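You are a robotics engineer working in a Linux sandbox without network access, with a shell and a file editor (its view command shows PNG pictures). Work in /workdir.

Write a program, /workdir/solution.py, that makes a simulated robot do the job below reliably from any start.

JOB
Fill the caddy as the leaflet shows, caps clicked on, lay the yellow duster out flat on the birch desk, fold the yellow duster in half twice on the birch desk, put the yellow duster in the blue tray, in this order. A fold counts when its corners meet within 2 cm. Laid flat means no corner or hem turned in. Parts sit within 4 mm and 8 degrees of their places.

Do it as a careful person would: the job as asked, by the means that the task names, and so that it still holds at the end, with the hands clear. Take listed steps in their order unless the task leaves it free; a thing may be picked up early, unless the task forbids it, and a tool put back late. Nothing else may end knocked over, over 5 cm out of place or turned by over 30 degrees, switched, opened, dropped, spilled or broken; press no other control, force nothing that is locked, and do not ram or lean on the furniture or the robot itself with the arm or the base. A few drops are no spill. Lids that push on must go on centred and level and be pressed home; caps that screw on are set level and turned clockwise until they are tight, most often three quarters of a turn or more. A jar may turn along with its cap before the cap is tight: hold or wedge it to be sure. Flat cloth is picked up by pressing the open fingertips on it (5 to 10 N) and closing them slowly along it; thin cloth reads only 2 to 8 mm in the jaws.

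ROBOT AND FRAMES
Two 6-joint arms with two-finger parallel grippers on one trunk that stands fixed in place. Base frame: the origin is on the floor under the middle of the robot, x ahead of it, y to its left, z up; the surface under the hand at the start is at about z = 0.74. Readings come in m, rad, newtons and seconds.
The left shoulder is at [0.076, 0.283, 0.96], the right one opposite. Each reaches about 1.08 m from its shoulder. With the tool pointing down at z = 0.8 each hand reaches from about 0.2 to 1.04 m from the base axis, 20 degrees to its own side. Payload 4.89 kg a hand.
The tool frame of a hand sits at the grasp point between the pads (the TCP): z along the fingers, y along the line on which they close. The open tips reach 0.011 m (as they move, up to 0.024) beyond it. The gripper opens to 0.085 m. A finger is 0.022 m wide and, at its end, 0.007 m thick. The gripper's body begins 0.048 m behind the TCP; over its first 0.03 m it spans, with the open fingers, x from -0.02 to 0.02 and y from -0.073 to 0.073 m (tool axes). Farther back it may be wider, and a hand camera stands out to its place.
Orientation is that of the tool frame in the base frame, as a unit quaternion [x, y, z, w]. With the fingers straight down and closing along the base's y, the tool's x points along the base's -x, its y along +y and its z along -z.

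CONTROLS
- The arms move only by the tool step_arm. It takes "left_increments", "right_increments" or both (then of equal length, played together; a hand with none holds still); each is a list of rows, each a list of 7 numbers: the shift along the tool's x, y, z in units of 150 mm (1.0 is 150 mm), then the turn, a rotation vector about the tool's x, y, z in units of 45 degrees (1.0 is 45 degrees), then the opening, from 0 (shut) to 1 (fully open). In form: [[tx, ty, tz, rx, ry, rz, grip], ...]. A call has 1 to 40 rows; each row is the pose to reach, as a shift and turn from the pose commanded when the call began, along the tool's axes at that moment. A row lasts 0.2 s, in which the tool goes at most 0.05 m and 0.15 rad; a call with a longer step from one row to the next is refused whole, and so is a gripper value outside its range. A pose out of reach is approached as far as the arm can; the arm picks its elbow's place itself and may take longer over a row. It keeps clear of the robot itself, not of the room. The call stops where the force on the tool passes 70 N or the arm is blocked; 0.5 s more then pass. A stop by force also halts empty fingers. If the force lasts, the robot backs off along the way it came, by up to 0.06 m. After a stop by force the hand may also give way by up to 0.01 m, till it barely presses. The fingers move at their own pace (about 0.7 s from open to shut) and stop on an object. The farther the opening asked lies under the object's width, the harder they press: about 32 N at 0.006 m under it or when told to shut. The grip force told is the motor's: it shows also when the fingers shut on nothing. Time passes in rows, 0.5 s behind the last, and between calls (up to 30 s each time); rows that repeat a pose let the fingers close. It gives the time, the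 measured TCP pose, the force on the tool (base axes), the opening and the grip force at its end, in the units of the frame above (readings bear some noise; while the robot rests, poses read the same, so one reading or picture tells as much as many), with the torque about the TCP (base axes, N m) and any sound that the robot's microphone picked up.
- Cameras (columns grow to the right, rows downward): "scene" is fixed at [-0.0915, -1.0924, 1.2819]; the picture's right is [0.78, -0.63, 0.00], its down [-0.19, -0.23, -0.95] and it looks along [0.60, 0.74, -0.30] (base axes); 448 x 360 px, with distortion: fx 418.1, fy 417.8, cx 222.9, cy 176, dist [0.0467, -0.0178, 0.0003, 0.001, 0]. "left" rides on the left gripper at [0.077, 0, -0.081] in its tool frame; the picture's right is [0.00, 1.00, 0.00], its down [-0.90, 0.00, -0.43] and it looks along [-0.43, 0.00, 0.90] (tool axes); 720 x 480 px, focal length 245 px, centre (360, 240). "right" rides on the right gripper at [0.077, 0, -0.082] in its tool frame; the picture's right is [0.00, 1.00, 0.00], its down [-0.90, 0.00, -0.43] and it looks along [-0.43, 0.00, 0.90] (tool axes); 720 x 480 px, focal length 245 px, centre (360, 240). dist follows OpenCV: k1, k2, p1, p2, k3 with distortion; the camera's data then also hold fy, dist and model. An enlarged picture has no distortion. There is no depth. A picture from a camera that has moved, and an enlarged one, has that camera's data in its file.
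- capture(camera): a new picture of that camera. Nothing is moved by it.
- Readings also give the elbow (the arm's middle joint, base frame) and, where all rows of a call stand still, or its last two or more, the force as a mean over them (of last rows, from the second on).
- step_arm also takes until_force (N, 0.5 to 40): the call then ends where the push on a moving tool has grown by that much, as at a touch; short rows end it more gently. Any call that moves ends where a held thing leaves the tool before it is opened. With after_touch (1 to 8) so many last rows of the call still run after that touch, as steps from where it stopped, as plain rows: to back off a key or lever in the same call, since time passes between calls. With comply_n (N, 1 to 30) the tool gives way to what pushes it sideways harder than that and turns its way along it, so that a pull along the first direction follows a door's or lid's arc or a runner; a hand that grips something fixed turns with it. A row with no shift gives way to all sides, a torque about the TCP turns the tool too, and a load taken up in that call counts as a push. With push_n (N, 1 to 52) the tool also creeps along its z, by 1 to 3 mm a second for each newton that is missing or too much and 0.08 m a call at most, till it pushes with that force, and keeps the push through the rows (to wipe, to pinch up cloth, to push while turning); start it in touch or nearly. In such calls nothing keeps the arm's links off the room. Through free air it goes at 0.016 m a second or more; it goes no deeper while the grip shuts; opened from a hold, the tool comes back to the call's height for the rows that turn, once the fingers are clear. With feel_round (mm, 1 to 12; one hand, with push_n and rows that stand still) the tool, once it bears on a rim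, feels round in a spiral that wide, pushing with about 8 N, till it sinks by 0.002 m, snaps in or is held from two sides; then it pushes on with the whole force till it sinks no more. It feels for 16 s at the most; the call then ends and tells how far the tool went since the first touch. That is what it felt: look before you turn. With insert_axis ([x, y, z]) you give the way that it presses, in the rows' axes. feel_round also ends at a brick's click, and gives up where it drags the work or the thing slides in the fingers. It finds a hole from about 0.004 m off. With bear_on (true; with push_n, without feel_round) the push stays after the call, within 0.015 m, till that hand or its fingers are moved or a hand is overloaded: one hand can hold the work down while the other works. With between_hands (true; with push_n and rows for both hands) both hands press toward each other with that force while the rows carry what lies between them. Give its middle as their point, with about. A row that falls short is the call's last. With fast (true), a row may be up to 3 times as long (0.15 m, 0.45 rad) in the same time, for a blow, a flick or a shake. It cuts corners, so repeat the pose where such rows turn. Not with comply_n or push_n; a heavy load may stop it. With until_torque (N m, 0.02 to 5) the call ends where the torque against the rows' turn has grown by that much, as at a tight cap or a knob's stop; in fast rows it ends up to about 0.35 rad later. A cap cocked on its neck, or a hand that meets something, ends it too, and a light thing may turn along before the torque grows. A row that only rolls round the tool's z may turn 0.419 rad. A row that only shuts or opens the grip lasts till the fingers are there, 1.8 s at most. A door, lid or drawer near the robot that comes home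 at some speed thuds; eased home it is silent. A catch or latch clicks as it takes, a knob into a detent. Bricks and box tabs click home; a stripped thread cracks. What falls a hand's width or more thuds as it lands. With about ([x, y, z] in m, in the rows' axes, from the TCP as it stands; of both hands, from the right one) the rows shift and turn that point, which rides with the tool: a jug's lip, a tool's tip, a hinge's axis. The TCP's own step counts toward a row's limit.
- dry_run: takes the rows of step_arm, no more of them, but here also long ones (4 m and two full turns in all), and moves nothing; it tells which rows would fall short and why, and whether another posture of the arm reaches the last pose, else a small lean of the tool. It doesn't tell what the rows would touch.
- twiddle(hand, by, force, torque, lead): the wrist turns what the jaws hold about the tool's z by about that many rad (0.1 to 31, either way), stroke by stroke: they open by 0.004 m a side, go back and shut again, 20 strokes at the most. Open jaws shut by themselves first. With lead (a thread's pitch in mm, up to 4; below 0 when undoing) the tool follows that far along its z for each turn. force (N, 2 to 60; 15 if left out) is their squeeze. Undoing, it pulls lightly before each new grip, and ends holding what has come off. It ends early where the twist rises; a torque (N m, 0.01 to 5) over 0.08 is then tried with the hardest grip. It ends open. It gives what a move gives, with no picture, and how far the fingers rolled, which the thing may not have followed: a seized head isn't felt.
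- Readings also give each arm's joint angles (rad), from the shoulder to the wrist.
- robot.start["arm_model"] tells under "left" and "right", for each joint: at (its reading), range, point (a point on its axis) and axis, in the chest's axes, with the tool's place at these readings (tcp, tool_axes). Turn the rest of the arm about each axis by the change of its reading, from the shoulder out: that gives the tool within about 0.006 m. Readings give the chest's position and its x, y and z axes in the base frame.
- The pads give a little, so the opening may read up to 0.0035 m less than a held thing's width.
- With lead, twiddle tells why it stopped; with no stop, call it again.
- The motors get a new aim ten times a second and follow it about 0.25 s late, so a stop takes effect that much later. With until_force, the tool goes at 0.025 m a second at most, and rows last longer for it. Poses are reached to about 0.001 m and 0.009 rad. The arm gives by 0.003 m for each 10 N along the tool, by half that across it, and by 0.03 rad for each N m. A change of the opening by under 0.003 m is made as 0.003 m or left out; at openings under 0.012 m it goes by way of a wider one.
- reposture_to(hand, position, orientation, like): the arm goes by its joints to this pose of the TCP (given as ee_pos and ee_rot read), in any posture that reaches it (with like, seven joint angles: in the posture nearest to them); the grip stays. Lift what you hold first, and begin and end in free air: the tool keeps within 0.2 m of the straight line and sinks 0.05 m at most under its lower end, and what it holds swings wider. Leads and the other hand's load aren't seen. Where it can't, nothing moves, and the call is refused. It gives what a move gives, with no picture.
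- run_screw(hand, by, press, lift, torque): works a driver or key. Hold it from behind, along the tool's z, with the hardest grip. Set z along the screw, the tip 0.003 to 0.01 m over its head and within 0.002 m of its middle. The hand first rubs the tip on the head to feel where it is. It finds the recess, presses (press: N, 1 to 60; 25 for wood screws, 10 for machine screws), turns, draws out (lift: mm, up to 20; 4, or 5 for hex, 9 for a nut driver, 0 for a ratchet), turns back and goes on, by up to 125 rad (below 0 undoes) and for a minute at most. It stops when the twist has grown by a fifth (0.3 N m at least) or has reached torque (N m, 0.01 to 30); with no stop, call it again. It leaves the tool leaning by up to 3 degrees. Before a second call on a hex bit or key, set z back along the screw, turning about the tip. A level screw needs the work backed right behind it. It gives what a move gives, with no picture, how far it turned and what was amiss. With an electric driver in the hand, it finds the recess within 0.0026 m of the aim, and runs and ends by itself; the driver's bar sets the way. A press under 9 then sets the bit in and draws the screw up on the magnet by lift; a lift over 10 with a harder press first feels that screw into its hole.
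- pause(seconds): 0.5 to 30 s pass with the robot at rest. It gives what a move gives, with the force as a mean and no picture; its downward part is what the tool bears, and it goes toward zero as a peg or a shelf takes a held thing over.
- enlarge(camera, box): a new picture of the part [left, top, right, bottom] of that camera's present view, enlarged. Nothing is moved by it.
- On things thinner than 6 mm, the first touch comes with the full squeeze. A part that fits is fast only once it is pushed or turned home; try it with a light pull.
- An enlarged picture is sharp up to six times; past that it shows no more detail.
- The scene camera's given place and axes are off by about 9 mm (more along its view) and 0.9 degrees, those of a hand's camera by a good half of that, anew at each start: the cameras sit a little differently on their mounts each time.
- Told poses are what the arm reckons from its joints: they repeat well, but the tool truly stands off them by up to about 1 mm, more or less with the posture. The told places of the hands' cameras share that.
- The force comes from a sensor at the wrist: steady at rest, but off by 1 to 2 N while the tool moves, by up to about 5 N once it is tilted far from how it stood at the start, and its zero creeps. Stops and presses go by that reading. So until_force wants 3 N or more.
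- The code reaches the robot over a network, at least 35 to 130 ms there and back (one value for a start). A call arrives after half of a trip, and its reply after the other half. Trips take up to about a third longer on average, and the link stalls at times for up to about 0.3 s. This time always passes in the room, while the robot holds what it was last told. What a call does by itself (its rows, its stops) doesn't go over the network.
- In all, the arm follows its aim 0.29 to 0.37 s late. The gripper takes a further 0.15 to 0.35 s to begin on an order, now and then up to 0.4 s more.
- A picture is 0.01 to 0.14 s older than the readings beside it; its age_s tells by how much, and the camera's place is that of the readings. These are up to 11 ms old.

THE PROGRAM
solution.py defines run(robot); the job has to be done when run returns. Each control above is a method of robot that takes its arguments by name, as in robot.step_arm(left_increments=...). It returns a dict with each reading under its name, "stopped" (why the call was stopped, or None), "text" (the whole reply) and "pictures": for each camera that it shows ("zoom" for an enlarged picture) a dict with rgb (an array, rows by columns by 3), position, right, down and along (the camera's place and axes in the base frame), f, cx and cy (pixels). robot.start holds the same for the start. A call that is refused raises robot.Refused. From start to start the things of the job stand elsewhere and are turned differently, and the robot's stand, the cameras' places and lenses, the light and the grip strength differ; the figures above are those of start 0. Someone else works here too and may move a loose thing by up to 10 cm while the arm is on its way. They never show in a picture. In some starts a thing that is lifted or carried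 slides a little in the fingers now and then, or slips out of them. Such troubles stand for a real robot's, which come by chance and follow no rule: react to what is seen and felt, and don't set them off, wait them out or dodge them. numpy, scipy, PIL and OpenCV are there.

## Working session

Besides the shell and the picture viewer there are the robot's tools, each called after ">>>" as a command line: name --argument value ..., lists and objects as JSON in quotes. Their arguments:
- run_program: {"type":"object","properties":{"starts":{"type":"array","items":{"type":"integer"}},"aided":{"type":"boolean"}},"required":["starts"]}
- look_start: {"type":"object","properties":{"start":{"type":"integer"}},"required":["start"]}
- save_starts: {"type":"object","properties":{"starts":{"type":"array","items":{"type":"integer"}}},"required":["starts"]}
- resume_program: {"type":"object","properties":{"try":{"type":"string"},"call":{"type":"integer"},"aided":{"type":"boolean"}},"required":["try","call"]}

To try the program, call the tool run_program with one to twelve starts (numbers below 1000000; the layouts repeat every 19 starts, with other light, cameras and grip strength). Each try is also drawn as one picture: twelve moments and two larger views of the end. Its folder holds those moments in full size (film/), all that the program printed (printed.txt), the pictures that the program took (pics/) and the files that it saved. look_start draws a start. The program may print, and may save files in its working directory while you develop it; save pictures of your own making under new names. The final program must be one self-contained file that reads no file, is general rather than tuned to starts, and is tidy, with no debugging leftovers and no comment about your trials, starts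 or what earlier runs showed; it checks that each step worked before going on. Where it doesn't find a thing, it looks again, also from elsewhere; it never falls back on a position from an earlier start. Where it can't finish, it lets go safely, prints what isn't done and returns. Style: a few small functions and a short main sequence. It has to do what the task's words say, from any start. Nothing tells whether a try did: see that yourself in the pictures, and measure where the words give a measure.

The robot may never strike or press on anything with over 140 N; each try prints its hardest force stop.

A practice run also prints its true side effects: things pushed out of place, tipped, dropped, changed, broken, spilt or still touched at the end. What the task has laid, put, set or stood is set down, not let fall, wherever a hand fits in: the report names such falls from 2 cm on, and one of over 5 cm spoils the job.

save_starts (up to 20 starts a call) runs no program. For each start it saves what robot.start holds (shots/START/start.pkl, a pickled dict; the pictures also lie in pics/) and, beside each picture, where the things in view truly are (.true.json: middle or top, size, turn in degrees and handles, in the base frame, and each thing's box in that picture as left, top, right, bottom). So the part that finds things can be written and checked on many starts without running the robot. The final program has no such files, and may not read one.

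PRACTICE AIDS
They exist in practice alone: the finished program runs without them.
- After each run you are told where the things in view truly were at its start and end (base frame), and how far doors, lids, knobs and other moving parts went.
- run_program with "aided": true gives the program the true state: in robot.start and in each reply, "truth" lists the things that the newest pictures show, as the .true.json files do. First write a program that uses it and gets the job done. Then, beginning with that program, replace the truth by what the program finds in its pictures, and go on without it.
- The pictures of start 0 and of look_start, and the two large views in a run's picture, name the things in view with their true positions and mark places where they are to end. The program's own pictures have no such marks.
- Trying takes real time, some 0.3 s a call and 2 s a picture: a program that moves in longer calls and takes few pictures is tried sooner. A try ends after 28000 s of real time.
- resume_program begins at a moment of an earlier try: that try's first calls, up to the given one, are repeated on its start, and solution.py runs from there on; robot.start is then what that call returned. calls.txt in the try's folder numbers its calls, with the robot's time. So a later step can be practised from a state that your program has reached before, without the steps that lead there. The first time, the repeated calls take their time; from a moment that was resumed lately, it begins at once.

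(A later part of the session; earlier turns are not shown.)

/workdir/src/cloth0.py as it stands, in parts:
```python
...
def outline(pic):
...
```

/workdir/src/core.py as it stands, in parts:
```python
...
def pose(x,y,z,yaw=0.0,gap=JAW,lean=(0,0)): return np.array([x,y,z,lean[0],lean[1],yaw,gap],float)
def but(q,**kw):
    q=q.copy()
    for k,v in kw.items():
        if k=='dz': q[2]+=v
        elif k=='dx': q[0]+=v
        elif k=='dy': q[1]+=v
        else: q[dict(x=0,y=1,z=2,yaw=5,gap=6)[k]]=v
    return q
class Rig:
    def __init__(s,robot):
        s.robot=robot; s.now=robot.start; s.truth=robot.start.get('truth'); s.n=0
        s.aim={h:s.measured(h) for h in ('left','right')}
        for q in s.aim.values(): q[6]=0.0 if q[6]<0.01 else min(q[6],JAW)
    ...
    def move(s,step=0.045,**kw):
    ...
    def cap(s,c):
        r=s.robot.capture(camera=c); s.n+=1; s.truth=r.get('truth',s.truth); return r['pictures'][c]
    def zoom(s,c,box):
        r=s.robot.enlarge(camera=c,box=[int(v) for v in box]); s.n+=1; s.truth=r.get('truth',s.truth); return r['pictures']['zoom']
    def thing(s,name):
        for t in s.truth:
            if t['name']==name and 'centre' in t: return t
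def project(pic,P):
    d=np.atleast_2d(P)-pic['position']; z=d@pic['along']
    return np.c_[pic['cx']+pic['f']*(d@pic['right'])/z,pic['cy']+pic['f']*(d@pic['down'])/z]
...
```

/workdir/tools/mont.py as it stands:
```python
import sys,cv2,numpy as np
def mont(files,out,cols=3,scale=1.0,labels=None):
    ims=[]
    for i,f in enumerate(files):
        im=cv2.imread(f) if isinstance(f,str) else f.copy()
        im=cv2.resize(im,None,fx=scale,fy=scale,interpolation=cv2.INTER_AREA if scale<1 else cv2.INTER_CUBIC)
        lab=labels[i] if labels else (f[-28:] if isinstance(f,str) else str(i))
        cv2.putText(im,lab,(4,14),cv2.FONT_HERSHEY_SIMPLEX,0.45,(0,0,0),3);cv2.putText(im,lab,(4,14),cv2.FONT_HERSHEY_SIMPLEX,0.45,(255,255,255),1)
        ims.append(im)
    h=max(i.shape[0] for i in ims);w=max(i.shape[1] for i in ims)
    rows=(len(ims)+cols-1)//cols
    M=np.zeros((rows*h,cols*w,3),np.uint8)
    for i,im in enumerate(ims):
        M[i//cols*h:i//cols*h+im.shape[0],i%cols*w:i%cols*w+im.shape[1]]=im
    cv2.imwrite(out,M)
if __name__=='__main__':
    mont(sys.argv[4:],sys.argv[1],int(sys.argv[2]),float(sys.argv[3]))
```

```bash
cd /workdir
python3 - <<'E'
s=open('src/core.py').read()
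s=s.replace("s.robot=robot; s.now=robot.start;","s.robot=robot; s.now=robot.start if 'left_ee_pos' in robot.start else robot.pause(seconds=0.5);")
open('src/core.py','w').write(s)
E
cat > src/clothx.py <<'E'
def wrap(a,c=0): return (a-c+np.pi/2)%np.pi-np.pi/2+c
def own(b): return np.array(b.thing('yellow duster')['own_corners'])
def look(b,tag,xc=0.66,yc=0.03):
    b.move(right=[but(b.aim['right'],z=max(0.83,b.aim['right'][2])),pose(xc-0.02,yc,1.14)],left=[but(b.aim['left'],z=max(0.83,b.aim['left'][2])),pose(0.55,yc+0.42,1.1)])
    pic=b.zoom('right',[150,10,570,290]); P=outline(pic)
    d=b.thing('yellow duster'); print('LOOK',tag,'call',b.n,d['own_corners'],d['lies_open'],d['top_z'],'area',round(cv2.contourArea(P.astype(np.float32))/0.1225,3))
    im=pic['rgb'][:,:,::-1].copy()
    for i,c in enumerate(d['own_corners']):
        u=project(pic,c)[0].astype(int); cv2.circle(im,tuple(u),2,(0,0,255),1); cv2.putText(im,str(i),tuple(u+8),0,0.5,(0,0,255),1)
    cv2.imwrite(f'look{tag}.jpg',im); return pic
def pinch(b,Q,steps=(0.02,0.007,0),f=8,z=0.769):
    b.move(**{h:[but(q,z=0.86),but(q,z=z)] for h,q in Q.items()}); t=b.now['t']
    b.move(push_n=f,**{h:[b.aim[h]]*2+[but(b.aim[h],gap=g) for g in steps] for h in Q})
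    print('pinch',round(b.now['t']-t,1),[(b.now[h+'_opening'],b.now[h+'_grasp_force'],b.now[h+'_ee_pos'][2],b.now[h+'_contact_force'][2]) for h in Q])
def pair(x,y,z,w,pitch=0,gap=0,yaw=0):
    return {h:pose(x,y+k*w,z,k*yaw,gap,(0,pitch)) for h,k in (('left',1),('right',-1))}
def both(b,W,**kw): return b.move(**{h:[q[h] for q in W] for h in ('left','right')},**kw)
def state(b,tag): print(tag,[(b.now[h+'_opening'],b.now[h+'_grasp_force'],b.now[h+'_contact_force']) for h in ('left','right')])
E
cat > src/e4.py <<'E'
def run(robot):
    b=Rig(robot); yc=0.03; C=own(b)
    Q={'left':pose(C[1][0]-0.005,C[1][1]-0.028,0,0,0.04),'right':pose(C[0][0]-0.012,C[0][1]+0.028,0,0,0.04)}
    pinch(b,Q); b.cap('left'); b.cap('right')
    w=(Q['left'][1]-Q['right'][1])/2
    both(b,[pair(0.78,yc,0.85,w),pair(0.36,yc,1.13,w)]); state(b,'up')
    both(b,[pair(0.36,yc,1.13,0.18)],step=0.004,until_force=3); state(b,'taut')
    w=(b.aim['left'][1]-b.aim['right'][1])/2-0.003; print('w',w)
    b.zoom('scene',[200,0,448,200]); print(own(b))
    both(b,[pair(0.36,yc,1.08,w),pair(0.70,yc,0.80,w),pair(0.82,yc,0.770,w)]); b.cap('left')
    both(b,[pair(0.82,yc,0.770,w,0,0.04),pair(0.82,yc,0.83,w,0,0.04)])
    look(b,0)
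E
cat src/core.py src/cloth0.py src/clothx.py src/e4.py > solution.py; tail -2 runs/005_start6/calls.txt
```

```text
55 130.2 s step_arm
56 130.3 s enlarge
```

>>> resume_program --try "005_start6" --call 56 --aided true

```text
start 6: the program ran to its end; ended at 155 s after 12 calls; force stops 0; side effects: none; picture: runs/006_start6/film.png
truly, at the start (base frame, m): cleaning caddy middle [0.758, 0.46, 0.757], turned 112.0 degrees; mister bottle middle [0.703, 0.37, 0.759], turned 88.0 degrees; swab tube middle [0.553, 0.512, 0.754], turned -173.0 degrees; dusting brush middle [0.597, 0.362, 0.802], turned -90.0 degrees; air blower middle [0.474, 0.311, 0.805], turned -14.0 degrees; mister cap middle [0.53, 0.446, 0.76], turned -17.0 degrees; tube cap middle [0.481, 0.375, 0.757], turned -70.0 degrees; yellow duster middle [0.724, 0.045, 0.76], its own corners [[0.675, 0.017, 0.741], [0.638, 0.107, 0.756], [0.791, 0.02, 0.741], [0.815, -0.056, 0.741]], 22% lying open; birch desk top [0.799, 0.037, 0.74], turned 90.0 degrees; blue tray top [0.559, -0.325, 0.744], turned -89.0 degrees; blue tray middle [0.559, -0.325, 0.754], turned -89.0 degrees; bottle board middle [0.549, 0.362, 0.754], turned -90.0 degrees
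truly, at the end (base frame, m): cleaning caddy middle [0.758, 0.46, 0.757], turned 112.0 degrees; mister bottle middle [0.703, 0.37, 0.759], turned 88.0 degrees; swab tube middle [0.553, 0.512, 0.754], turned -173.0 degrees; dusting brush middle [0.597, 0.362, 0.802], turned -90.0 degrees; air blower middle [0.474, 0.311, 0.805], turned -14.0 degrees; mister cap middle [0.53, 0.446, 0.76], turned -17.0 degrees; tube cap middle [0.481, 0.375, 0.757], turned -70.0 degrees; yellow duster middle [0.586, -0.132, 0.747], its own corners [[0.827, -0.176, 0.741], [0.512, -0.199, 0.741], [0.381, -0.184, 0.716], [0.519, -0.151, 0.75]], 35% lying open; birch desk top [0.799, 0.037, 0.74], turned 90.0 degrees; blue tray top [0.559, -0.325, 0.744], turned -89.0 degrees; bottle board middle [0.549, 0.362, 0.754], turned -90.0 degrees
pinch 3.1 [(0.0, 26.9, 0.7665, 7.7), (0.002, 29.6, 0.7657, 8.7)]
up [(0.0, 27.1, [0.2, -0.2, 1.0]), (0.002, 30.9, [0.7, -0.1, -0.8])]
taut [(0.0, 26.9, [0.1, -0.7, 0.6]), (0.002, 31.0, [0.2, 0.3, -0.9])]
w 0.177
[[ 0.37  -0.159  1.09 ]
 [ 0.38  -0.187  0.803]
 [ 0.386 -0.091  0.748]
 [ 0.296 -0.191  0.812]]
LOOK 0 call 12 [[0.827, -0.176, 0.741], [0.512, -0.199, 0.741], [0.381, -0.184, 0.716], [0.519, -0.151, 0.75]] 0.35 0.768 area 0.319
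```

```bash
cd /workdir; python3 tools/mont.py view/a.png 3 0.7 runs/005_start6/look5.jpg $(ls runs/006_start6/pics/*.png | grep -E 'left|right' | tail -3 | head -2)
```

```text
(no output)
```

View /workdir/view/a.png

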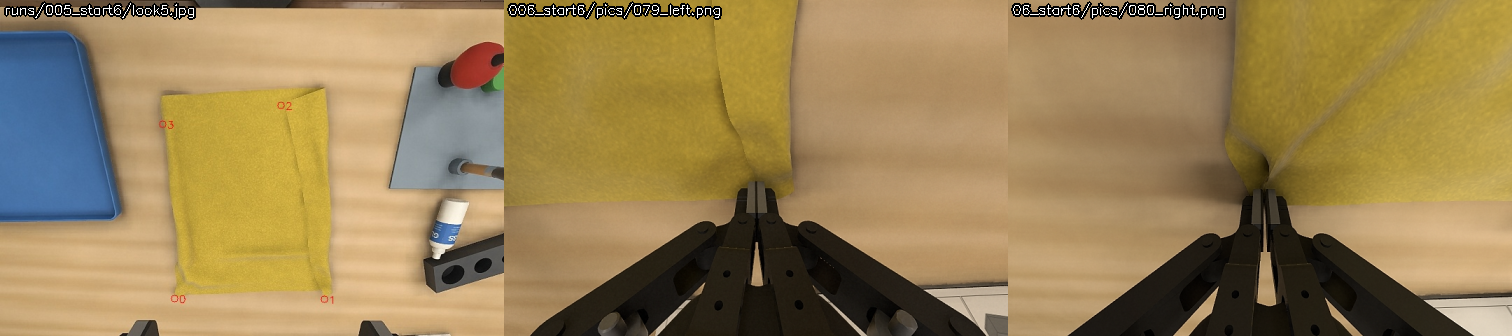

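```bash
cd /workdir; cat > src/e4.py <<'E'
def trial(b,x,op,steps,f,yaw=0,wig=0):
    Q={'left':pose(x,0.105,0,yaw,op),'right':pose(x,-0.095,0,yaw,op)}
    b.move(**{h:[but(q,z=0.79),but(q,z=0.7675)] for h,q in Q.items()}); t=b.now['t']
    b.move(push_n=f,**{h:[b.aim[h]]*2+[but(b.aim[h],gap=g,dx=wig*(i%2)) for i,g in enumerate(steps)] for h in Q})
    print(x,op,len(steps),f,yaw,wig,'dt',round(b.now['t']-t,1),[(b.now[h+'_opening'],b.now[h+'_grasp_force'],b.now[h+'_ee_pos'][2],b.now[h+'_contact_force'][2]) for h in Q],flush=True)
    b.move(**{h:[but(b.aim[h],gap=op,dz=-0.001),but(b.aim[h],gap=op,z=0.79)] for h in Q})
def run(robot):
    b=Rig(robot)
    b.move(left=[pose(0.56,0.105,0.85,0,0.04)],right=[pose(0.56,-0.095,0.85,0,0.04)])
    trial(b,0.60,0.04,(0.02,0.007,0),8)
    trial(b,0.66,0.04,list(np.linspace(0.036,0,10)),8,0,0.0005)
    trial(b,0.72,0.028,(0.015,0.006,0),8)
    trial(b,0.77,0.02,(0.013,0.006,0),8)
    trial(b,0.63,0.04,(0.007,0),5)
    trial(b,0.69,0.03,(0.007,0),12)
    trial(b,0.75,0.03,(0.0,),8)
    look(b,0)
E
cat src/core.py src/cloth0.py src/clothx.py src/e4.py > solution.py
```

```text
(no output)
```

>>> resume_program --try "005_start6" --call 56 --aided true

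```text
start 6: the program ran to its end; ended at 209 s after 24 calls; force stops 0; side effects: none; picture: runs/007_start6/film.png
truly, at the start (base frame, m): cleaning caddy middle [0.758, 0.46, 0.757], turned 112.0 degrees; mister bottle middle [0.703, 0.37, 0.759], turned 88.0 degrees; swab tube middle [0.553, 0.512, 0.754], turned -173.0 degrees; dusting brush middle [0.597, 0.362, 0.802], turned -90.0 degrees; air blower middle [0.474, 0.311, 0.805], turned -14.0 degrees; mister cap middle [0.53, 0.446, 0.76], turned -17.0 degrees; tube cap middle [0.481, 0.375, 0.757], turned -70.0 degrees; yellow duster middle [0.724, 0.045, 0.76], its own corners [[0.675, 0.017, 0.741], [0.638, 0.107, 0.756], [0.791, 0.02, 0.741], [0.815, -0.056, 0.741]], 22% lying open; birch desk top [0.799, 0.037, 0.74], turned 90.0 degrees; blue tray top [0.559, -0.325, 0.744], turned -89.0 degrees; blue tray middle [0.559, -0.325, 0.754], turned -89.0 degrees; bottle board middle [0.549, 0.362, 0.754], turned -90.0 degrees
truly, at the end (base frame, m): cleaning caddy middle [0.758, 0.46, 0.757], turned 112.0 degrees; mister bottle middle [0.703, 0.37, 0.759], turned 88.0 degrees; swab tube middle [0.553, 0.512, 0.754], turned -173.0 degrees; dusting brush middle [0.597, 0.362, 0.802], turned -90.0 degrees; air blower middle [0.474, 0.311, 0.805], turned -14.0 degrees; mister cap middle [0.53, 0.446, 0.76], turned -17.0 degrees; tube cap middle [0.481, 0.375, 0.757], turned -70.0 degrees; yellow duster middle [0.673, 0.002, 0.744], its own corners [[0.833, -0.165, 0.741], [0.838, 0.098, 0.747], [0.527, 0.04, 0.742], [0.542, -0.13, 0.741]], 73% lying open; birch desk top [0.799, 0.037, 0.74], turned 90.0 degrees; blue tray top [0.559, -0.325, 0.744], turned -89.0 degrees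; bottle board middle [0.549, 0.362, 0.754], turned -90.0 degrees
0.6 0.04 3 8 0 0 dt 7.8 [(0.0079, 10.7, 0.7669, 9.1), (0.0076, 11.7, 0.7661, 8.3)]
0.66 0.04 10 8 0 0.0005 dt 7.1 [(0.0, 27.4, 0.7662, 6.5), (0.0023, 33.6, 0.7663, 8.2)]
0.72 0.028 3 8 0 0 dt 7.6 [(0.0, 27.3, 0.7662, 8.7), (0.0065, 4.2, 0.7661, 8.1)]
0.77 0.02 3 8 0 0 dt 7.4 [(0.0, 27.7, 0.766, 7.2), (0.0016, 34.1, 0.7653, 7.7)]
0.63 0.04 2 5 0 0 dt 7.6 [(0.0085, 12.2, 0.7666, 4.5), (0.0036, 33.4, 0.7654, 4.2)]
0.69 0.03 2 12 0 0 dt 7.5 [(0.002, 8.2, 0.7662, 12.0), (0.0065, 5.7, 0.7662, 12.1)]
0.75 0.03 1 8 0 0 dt 6.1 [(0.0023, 33.8, 0.7706, 8.0), (0.0023, 7.2, 0.7655, 7.8)]
LOOK 0 call 24 [[0.833, -0.165, 0.741], [0.838, 0.098, 0.747], [0.527, 0.04, 0.742], [0.542, -0.13, 0.741]] 0.73 0.759 area 0.739
```

```bash
cd /workdir
cat >> src/clothx.py <<'E'
def pinch2(b,Q,f=8,mid=0.014):
    todo=dict(Q)
    for k in range(3):
        b.move(**{h:[but(q,z=0.80),but(q,z=0.7685)] for h,q in todo.items()}); t=b.now['t']
        b.move(push_n=f,**{h:[b.aim[h]]*2+[but(b.aim[h],gap=mid)] for h in todo}); t1=b.now['t']
        s1=[(b.now[h+'_opening'],b.now[h+'_grasp_force'],b.now[h+'_ee_pos'][2],b.now[h+'_contact_force'][2],b.now[h+'_torque'][:2]) for h in todo]
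        b.move(**{h:[but(b.aim[h],dz=0.0005),but(b.aim[h],dz=0.0005,gap=0)] for h in todo})
        print('pinch',round(t1-t,1),round(b.now['t']-t1,1),s1,[(b.now[h+'_opening'],b.now[h+'_grasp_force'],b.now[h+'_ee_pos'][2],b.now[h+'_contact_force'][2]) for h in todo])
        todo={h:but(q,gap=q[6]+0.008,yaw=q[5]+0.4) for h,q in todo.items() if b.now[h+'_opening']<0.0013}
        if not todo: return True
        b.move(**{h:[but(b.aim[h],z=0.78)] for h in todo})
E
cat > src/e4.py <<'E'
def run(robot):
    b=Rig(robot); yc=0.03; C=own(b)
    Q={'left':pose(C[1][0]-0.012,C[1][1]-0.02,0,-0.785,0.04),'right':pose(C[0][0]-0.02,C[0][1]+0.02,0,0.785,0.04)}
    b.move(**{h:[but(q,z=0.86)] for h,q in Q.items()})
    pinch2(b,Q)
    w=(Q['left'][1]-Q['right'][1])/2; Y=-0.785
    both(b,[pair(0.78,yc,0.85,w,yaw=Y),pair(0.36,yc,1.13,w,yaw=Y)]); state(b,'up')
    both(b,[pair(0.36,yc,1.13,0.18,yaw=Y)],step=0.004,until_force=3); state(b,'taut')
    w=(b.aim['left'][1]-b.aim['right'][1])/2-0.003; print('w',w)
    b.zoom('scene',[200,0,448,200]); print(own(b).tolist())
    both(b,[pair(0.36,yc,1.08,w,yaw=Y),pair(0.70,yc,0.80,w,yaw=Y),pair(0.82,yc,0.770,w,yaw=Y)]); b.cap('left')
    both(b,[pair(0.82,yc,0.770,w,0,0.04,Y),pair(0.82,yc,0.83,w,0,0.04,Y)])
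    look(b,0)
E
cat src/core.py src/cloth0.py src/clothx.py src/e4.py > solution.py
```

```text
(no output)
```

>>> resume_program --try "005_start6" --call 56 --aided true

```text
start 6: the program ran to its end; ended at 158 s after 12 calls; force stops 0; side effects: none; picture: runs/008_start6/film.png
truly, at the start (base frame, m): cleaning caddy middle [0.758, 0.46, 0.757], turned 112.0 degrees; mister bottle middle [0.703, 0.37, 0.759], turned 88.0 degrees; swab tube middle [0.553, 0.512, 0.754], turned -173.0 degrees; dusting brush middle [0.597, 0.362, 0.802], turned -90.0 degrees; air blower middle [0.474, 0.311, 0.805], turned -14.0 degrees; mister cap middle [0.53, 0.446, 0.76], turned -17.0 degrees; tube cap middle [0.481, 0.375, 0.757], turned -70.0 degrees; yellow duster middle [0.724, 0.045, 0.76], its own corners [[0.675, 0.017, 0.741], [0.638, 0.107, 0.756], [0.791, 0.02, 0.741], [0.815, -0.056, 0.741]], 22% lying open; birch desk top [0.799, 0.037, 0.74], turned 90.0 degrees; blue tray top [0.559, -0.325, 0.744], turned -89.0 degrees; blue tray middle [0.559, -0.325, 0.754], turned -89.0 degrees; bottle board middle [0.549, 0.362, 0.754], turned -90.0 degrees
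truly, at the end (base frame, m): cleaning caddy middle [0.758, 0.46, 0.757], turned 112.0 degrees; mister bottle middle [0.703, 0.37, 0.759], turned 88.0 degrees; swab tube middle [0.553, 0.512, 0.754], turned -173.0 degrees; dusting brush middle [0.597, 0.362, 0.802], turned -90.0 degrees; air blower middle [0.474, 0.311, 0.805], turned -14.0 degrees; mister cap middle [0.53, 0.446, 0.76], turned -17.0 degrees; tube cap middle [0.481, 0.375, 0.757], turned -70.0 degrees; yellow duster middle [0.624, 0.137, 0.748], its own corners [[0.658, 0.077, 0.742], [0.838, 0.181, 0.764], [0.511, 0.09, 0.759], [0.415, 0.195, 0.761]], 45% lying open; birch desk top [0.799, 0.037, 0.74], turned 90.0 degrees; blue tray top [0.559, -0.325, 0.744], turned -89.0 degrees; bottle board middle [0.549, 0.362, 0.754], turned -90.0 degrees
pinch 2.6 5.9 [(0.014, 0.8, 0.7658, 8.8, [0.01, 0.01]), (0.0121, 2.1, 0.7657, 9.3, [-0.02, 0.02])] [(0.0029, 7.0, 0.7662, 7.3), (0.0036, 6.6, 0.7656, 7.7)]
up [(0.0029, 6.4, [0.0, -4.4, -0.1]), (0.0032, 4.1, [0.4, 4.4, -0.9])]
taut [(0.0029, 6.4, [0.3, 0.3, 0.5]), (0.0016, 0.1, [0.3, -0.1, -0.4])]
w 0.1293
[[0.417, 0.277, 0.906], [0.364, 0.164, 1.1], [0.344, 0.252, 0.791], [0.386, 0.318, 0.742]]
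LOOK 0 call 12 [[0.658, 0.077, 0.742], [0.838, 0.181, 0.764], [0.511, 0.09, 0.759], [0.415, 0.195, 0.761]] 0.45 0.768 area 0.451
```

```bash
cd /workdir; d=$(ls -d runs/* | tail -1); python3 tools/mont.py view/a.png 3 0.8 $(ls $d/pics/*.png | tail -3)
```

```text
(no output)
```

View /workdir/view/a.png

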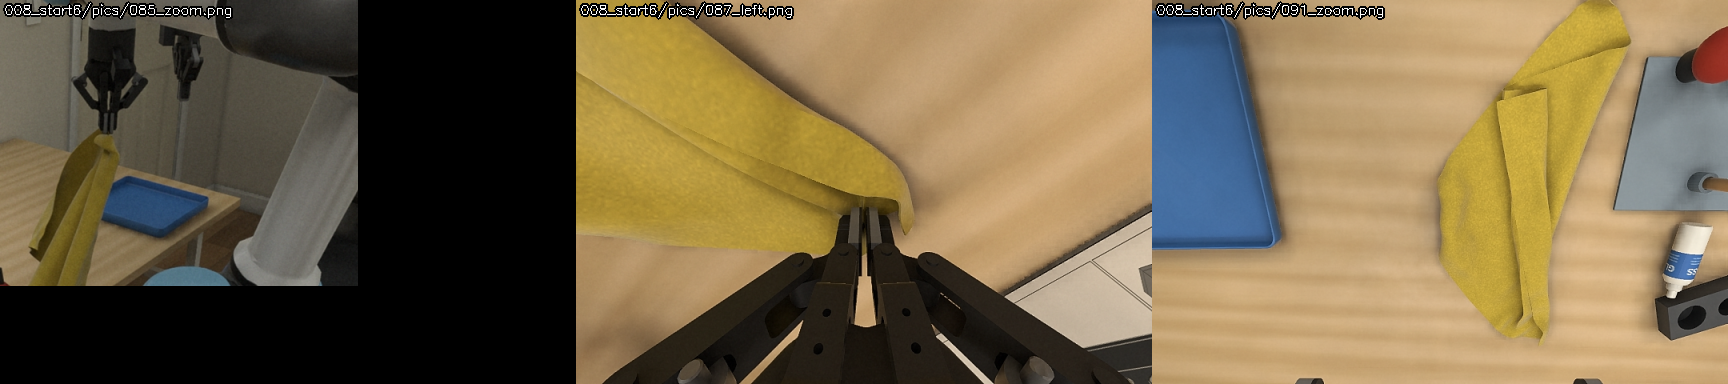

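```bash
cd /workdir; ls; ls src tools runs; cat src/core.py
```

```text
pics
runs
shots
solution.py
src
start0
tools
view
runs:
002_start2
003_start2
004_start1
004_start2
004_start3
004_start4
005_start0
005_start1
005_start15
005_start16
005_start17
005_start18
005_start2
005_start3
005_start5
005_start6
005_start8
005_start9
006_start6
007_start6
008_start6

src:
cloth0.py
clothx.py
core.py
e1.py
e2.py
e3.py
e4.py
lib0.py

tools:
common.py
mont.py
truth.py
import numpy as np, time, cv2, pickle
from scipy.spatial.transform import Rotation as Rot
DESK=0.74; JAW=0.085
FLIP=Rot.from_quat([0,1,0,0])
LOG=open('log.txt','w')
def log(*a): print(*a,file=LOG,flush=True)
def rot_of(q): return Rot.from_rotvec([q[3],q[4],0])*Rot.from_rotvec([0,0,q[5]])*FLIP
def angles_of(R):
    z=R.apply([0,0,1]); ax=np.cross([0,0,-1],z); n=np.linalg.norm(ax)
    lean=ax/n*np.arctan2(n,-z[2]) if n>1e-9 else np.zeros(3)
    return np.array([lean[0],lean[1],(Rot.from_rotvec(-lean)*R*FLIP.inv()).as_rotvec()[2]])
def pose(x,y,z,yaw=0.0,gap=JAW,lean=(0,0)): return np.array([x,y,z,lean[0],lean[1],yaw,gap],float)
def but(q,**kw):
    q=q.copy()
    for k,v in kw.items():
        if k=='dz': q[2]+=v
        elif k=='dx': q[0]+=v
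        elif k=='dy': q[1]+=v
        else: q[dict(x=0,y=1,z=2,yaw=5,gap=6)[k]]=v
    return q
class Rig:
    def __init__(s,robot):
        s.robot=robot; s.now=robot.start if 'left_ee_pos' in robot.start else robot.pause(seconds=0.5); s.truth=robot.start.get('truth'); s.n=0
        s.aim={h:s.measured(h) for h in ('left','right')}
        for q in s.aim.values(): q[6]=0.0 if q[6]<0.01 else min(q[6],JAW)
    def measured(s,h): return np.r_[s.now[h+'_ee_pos'],angles_of(Rot.from_quat(s.now[h+'_ee_rot'])),s.now[h+'_opening']]
    def rows(s,h,path):
        q0=s.aim[h]; back=rot_of(q0).inv()
        return [np.r_[back.apply(q[:3]-q0[:3])/0.15,(back*rot_of(q)).as_rotvec()/(np.pi/4),np.clip(q[6]/JAW,0,1)].tolist() for q in path]
    def move(s,step=0.045,**kw):
        hands=[h for h in s.aim if h in kw]; ways={h:np.vstack([s.aim[h],kw.pop(h)]) for h in hands}
        paths={h:[] for h in hands}
        for i in range(1,len(ways[hands[0]])):
            d={h:ways[h][i]-ways[h][i-1] for h in hands}
            n=int(max(max(np.linalg.norm(v[:3])/step,(np.linalg.norm(v[3:5])+abs(v[5]))/0.145) for v in d.values()))+1
            for h in hands: paths[h]+=[np.r_[ways[h][i-1][:6]+d[h][:6]*(k+1)/n,ways[h][i][6]] for k in range(n)]
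        i=0; N=len(paths[hands[0]])
        while i<N:
            j=min(i+40,N)
            for k in range(i,j):
                if any(np.linalg.norm(paths[h][k][3:5]-s.aim[h][3:5])+abs(paths[h][k][5]-s.aim[h][5])>2.9 for h in hands): j=k;break
            t=time.time()
            r=s.now=s.robot.step_arm(**{h+'_increments':s.rows(h,paths[h][i:j]) for h in hands},**kw); s.n+=1
            s.truth=r.get('truth',s.truth); ok=not r['stopped']
            for h in hands:
                q=paths[h][j-1].copy(); m=s.measured(h)
                off=np.linalg.norm(q[:3]-m[:3])>0.008 or (rot_of(q).inv()*rot_of(m)).magnitude()>0.05
                log(f"#{s.n} t={r['t']} re={time.time()-t:.0f} {h[0]} n={j-i} aim={np.round(q,3).tolist()} d={np.round((m-q)[:3]*1000,1).tolist()} F={r[h+'_contact_force']} op={r[h+'_opening']} gf={r[h+'_grasp_force']}", [l[:100] for l in r['text'].split('\n') if not l.startswith(('t:','left_','right_','chest','left joints','right joints'))] or '')
                if off or r['stopped'] or 'push_n' in kw: q[:6]=m[:6]
                s.aim[h]=q; ok=ok and not off
            if not ok: return False
            i=j
        return True
    def cap(s,c):
        r=s.robot.capture(camera=c); s.n+=1; s.truth=r.get('truth',s.truth); return r['pictures'][c]
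    def zoom(s,c,box):
        r=s.robot.enlarge(camera=c,box=[int(v) for v in box]); s.n+=1; s.truth=r.get('truth',s.truth); return r['pictures']['zoom']
    def thing(s,name):
        for t in s.truth:
            if t['name']==name and 'centre' in t: return t
def project(pic,P):
    d=np.atleast_2d(P)-pic['position']; z=d@pic['along']
    return np.c_[pic['cx']+pic['f']*(d@pic['right'])/z,pic['cy']+pic['f']*(d@pic['down'])/z]
def on_plane(pic,uv,z):
    uv=np.atleast_2d(uv); d=pic['along']+np.outer((uv[:,0]-pic['cx'])/pic['f'],pic['right'])+np.outer((uv[:,1]-pic['cy'])/pic['f'],pic['down'])
    return pic['position']+d*((z-pic['position'][2])/d[:,2])[:,None]
def zoom_at(b,c,pic,P,size):
    u=project(pic,P)[0]; d=(np.array(P)-pic['position'])@pic['along']; h=size/2*pic['f']/d
    H,W=pic['rgb'].shape[:2]; w=h*W/H
    u=np.clip(u,[w,h],[W-w,H-h])
    return b.zoom(c,[max(0,u[0]-w),max(0,u[1]-h),min(W,u[0]+w),min(H,u[1]+h)])
```

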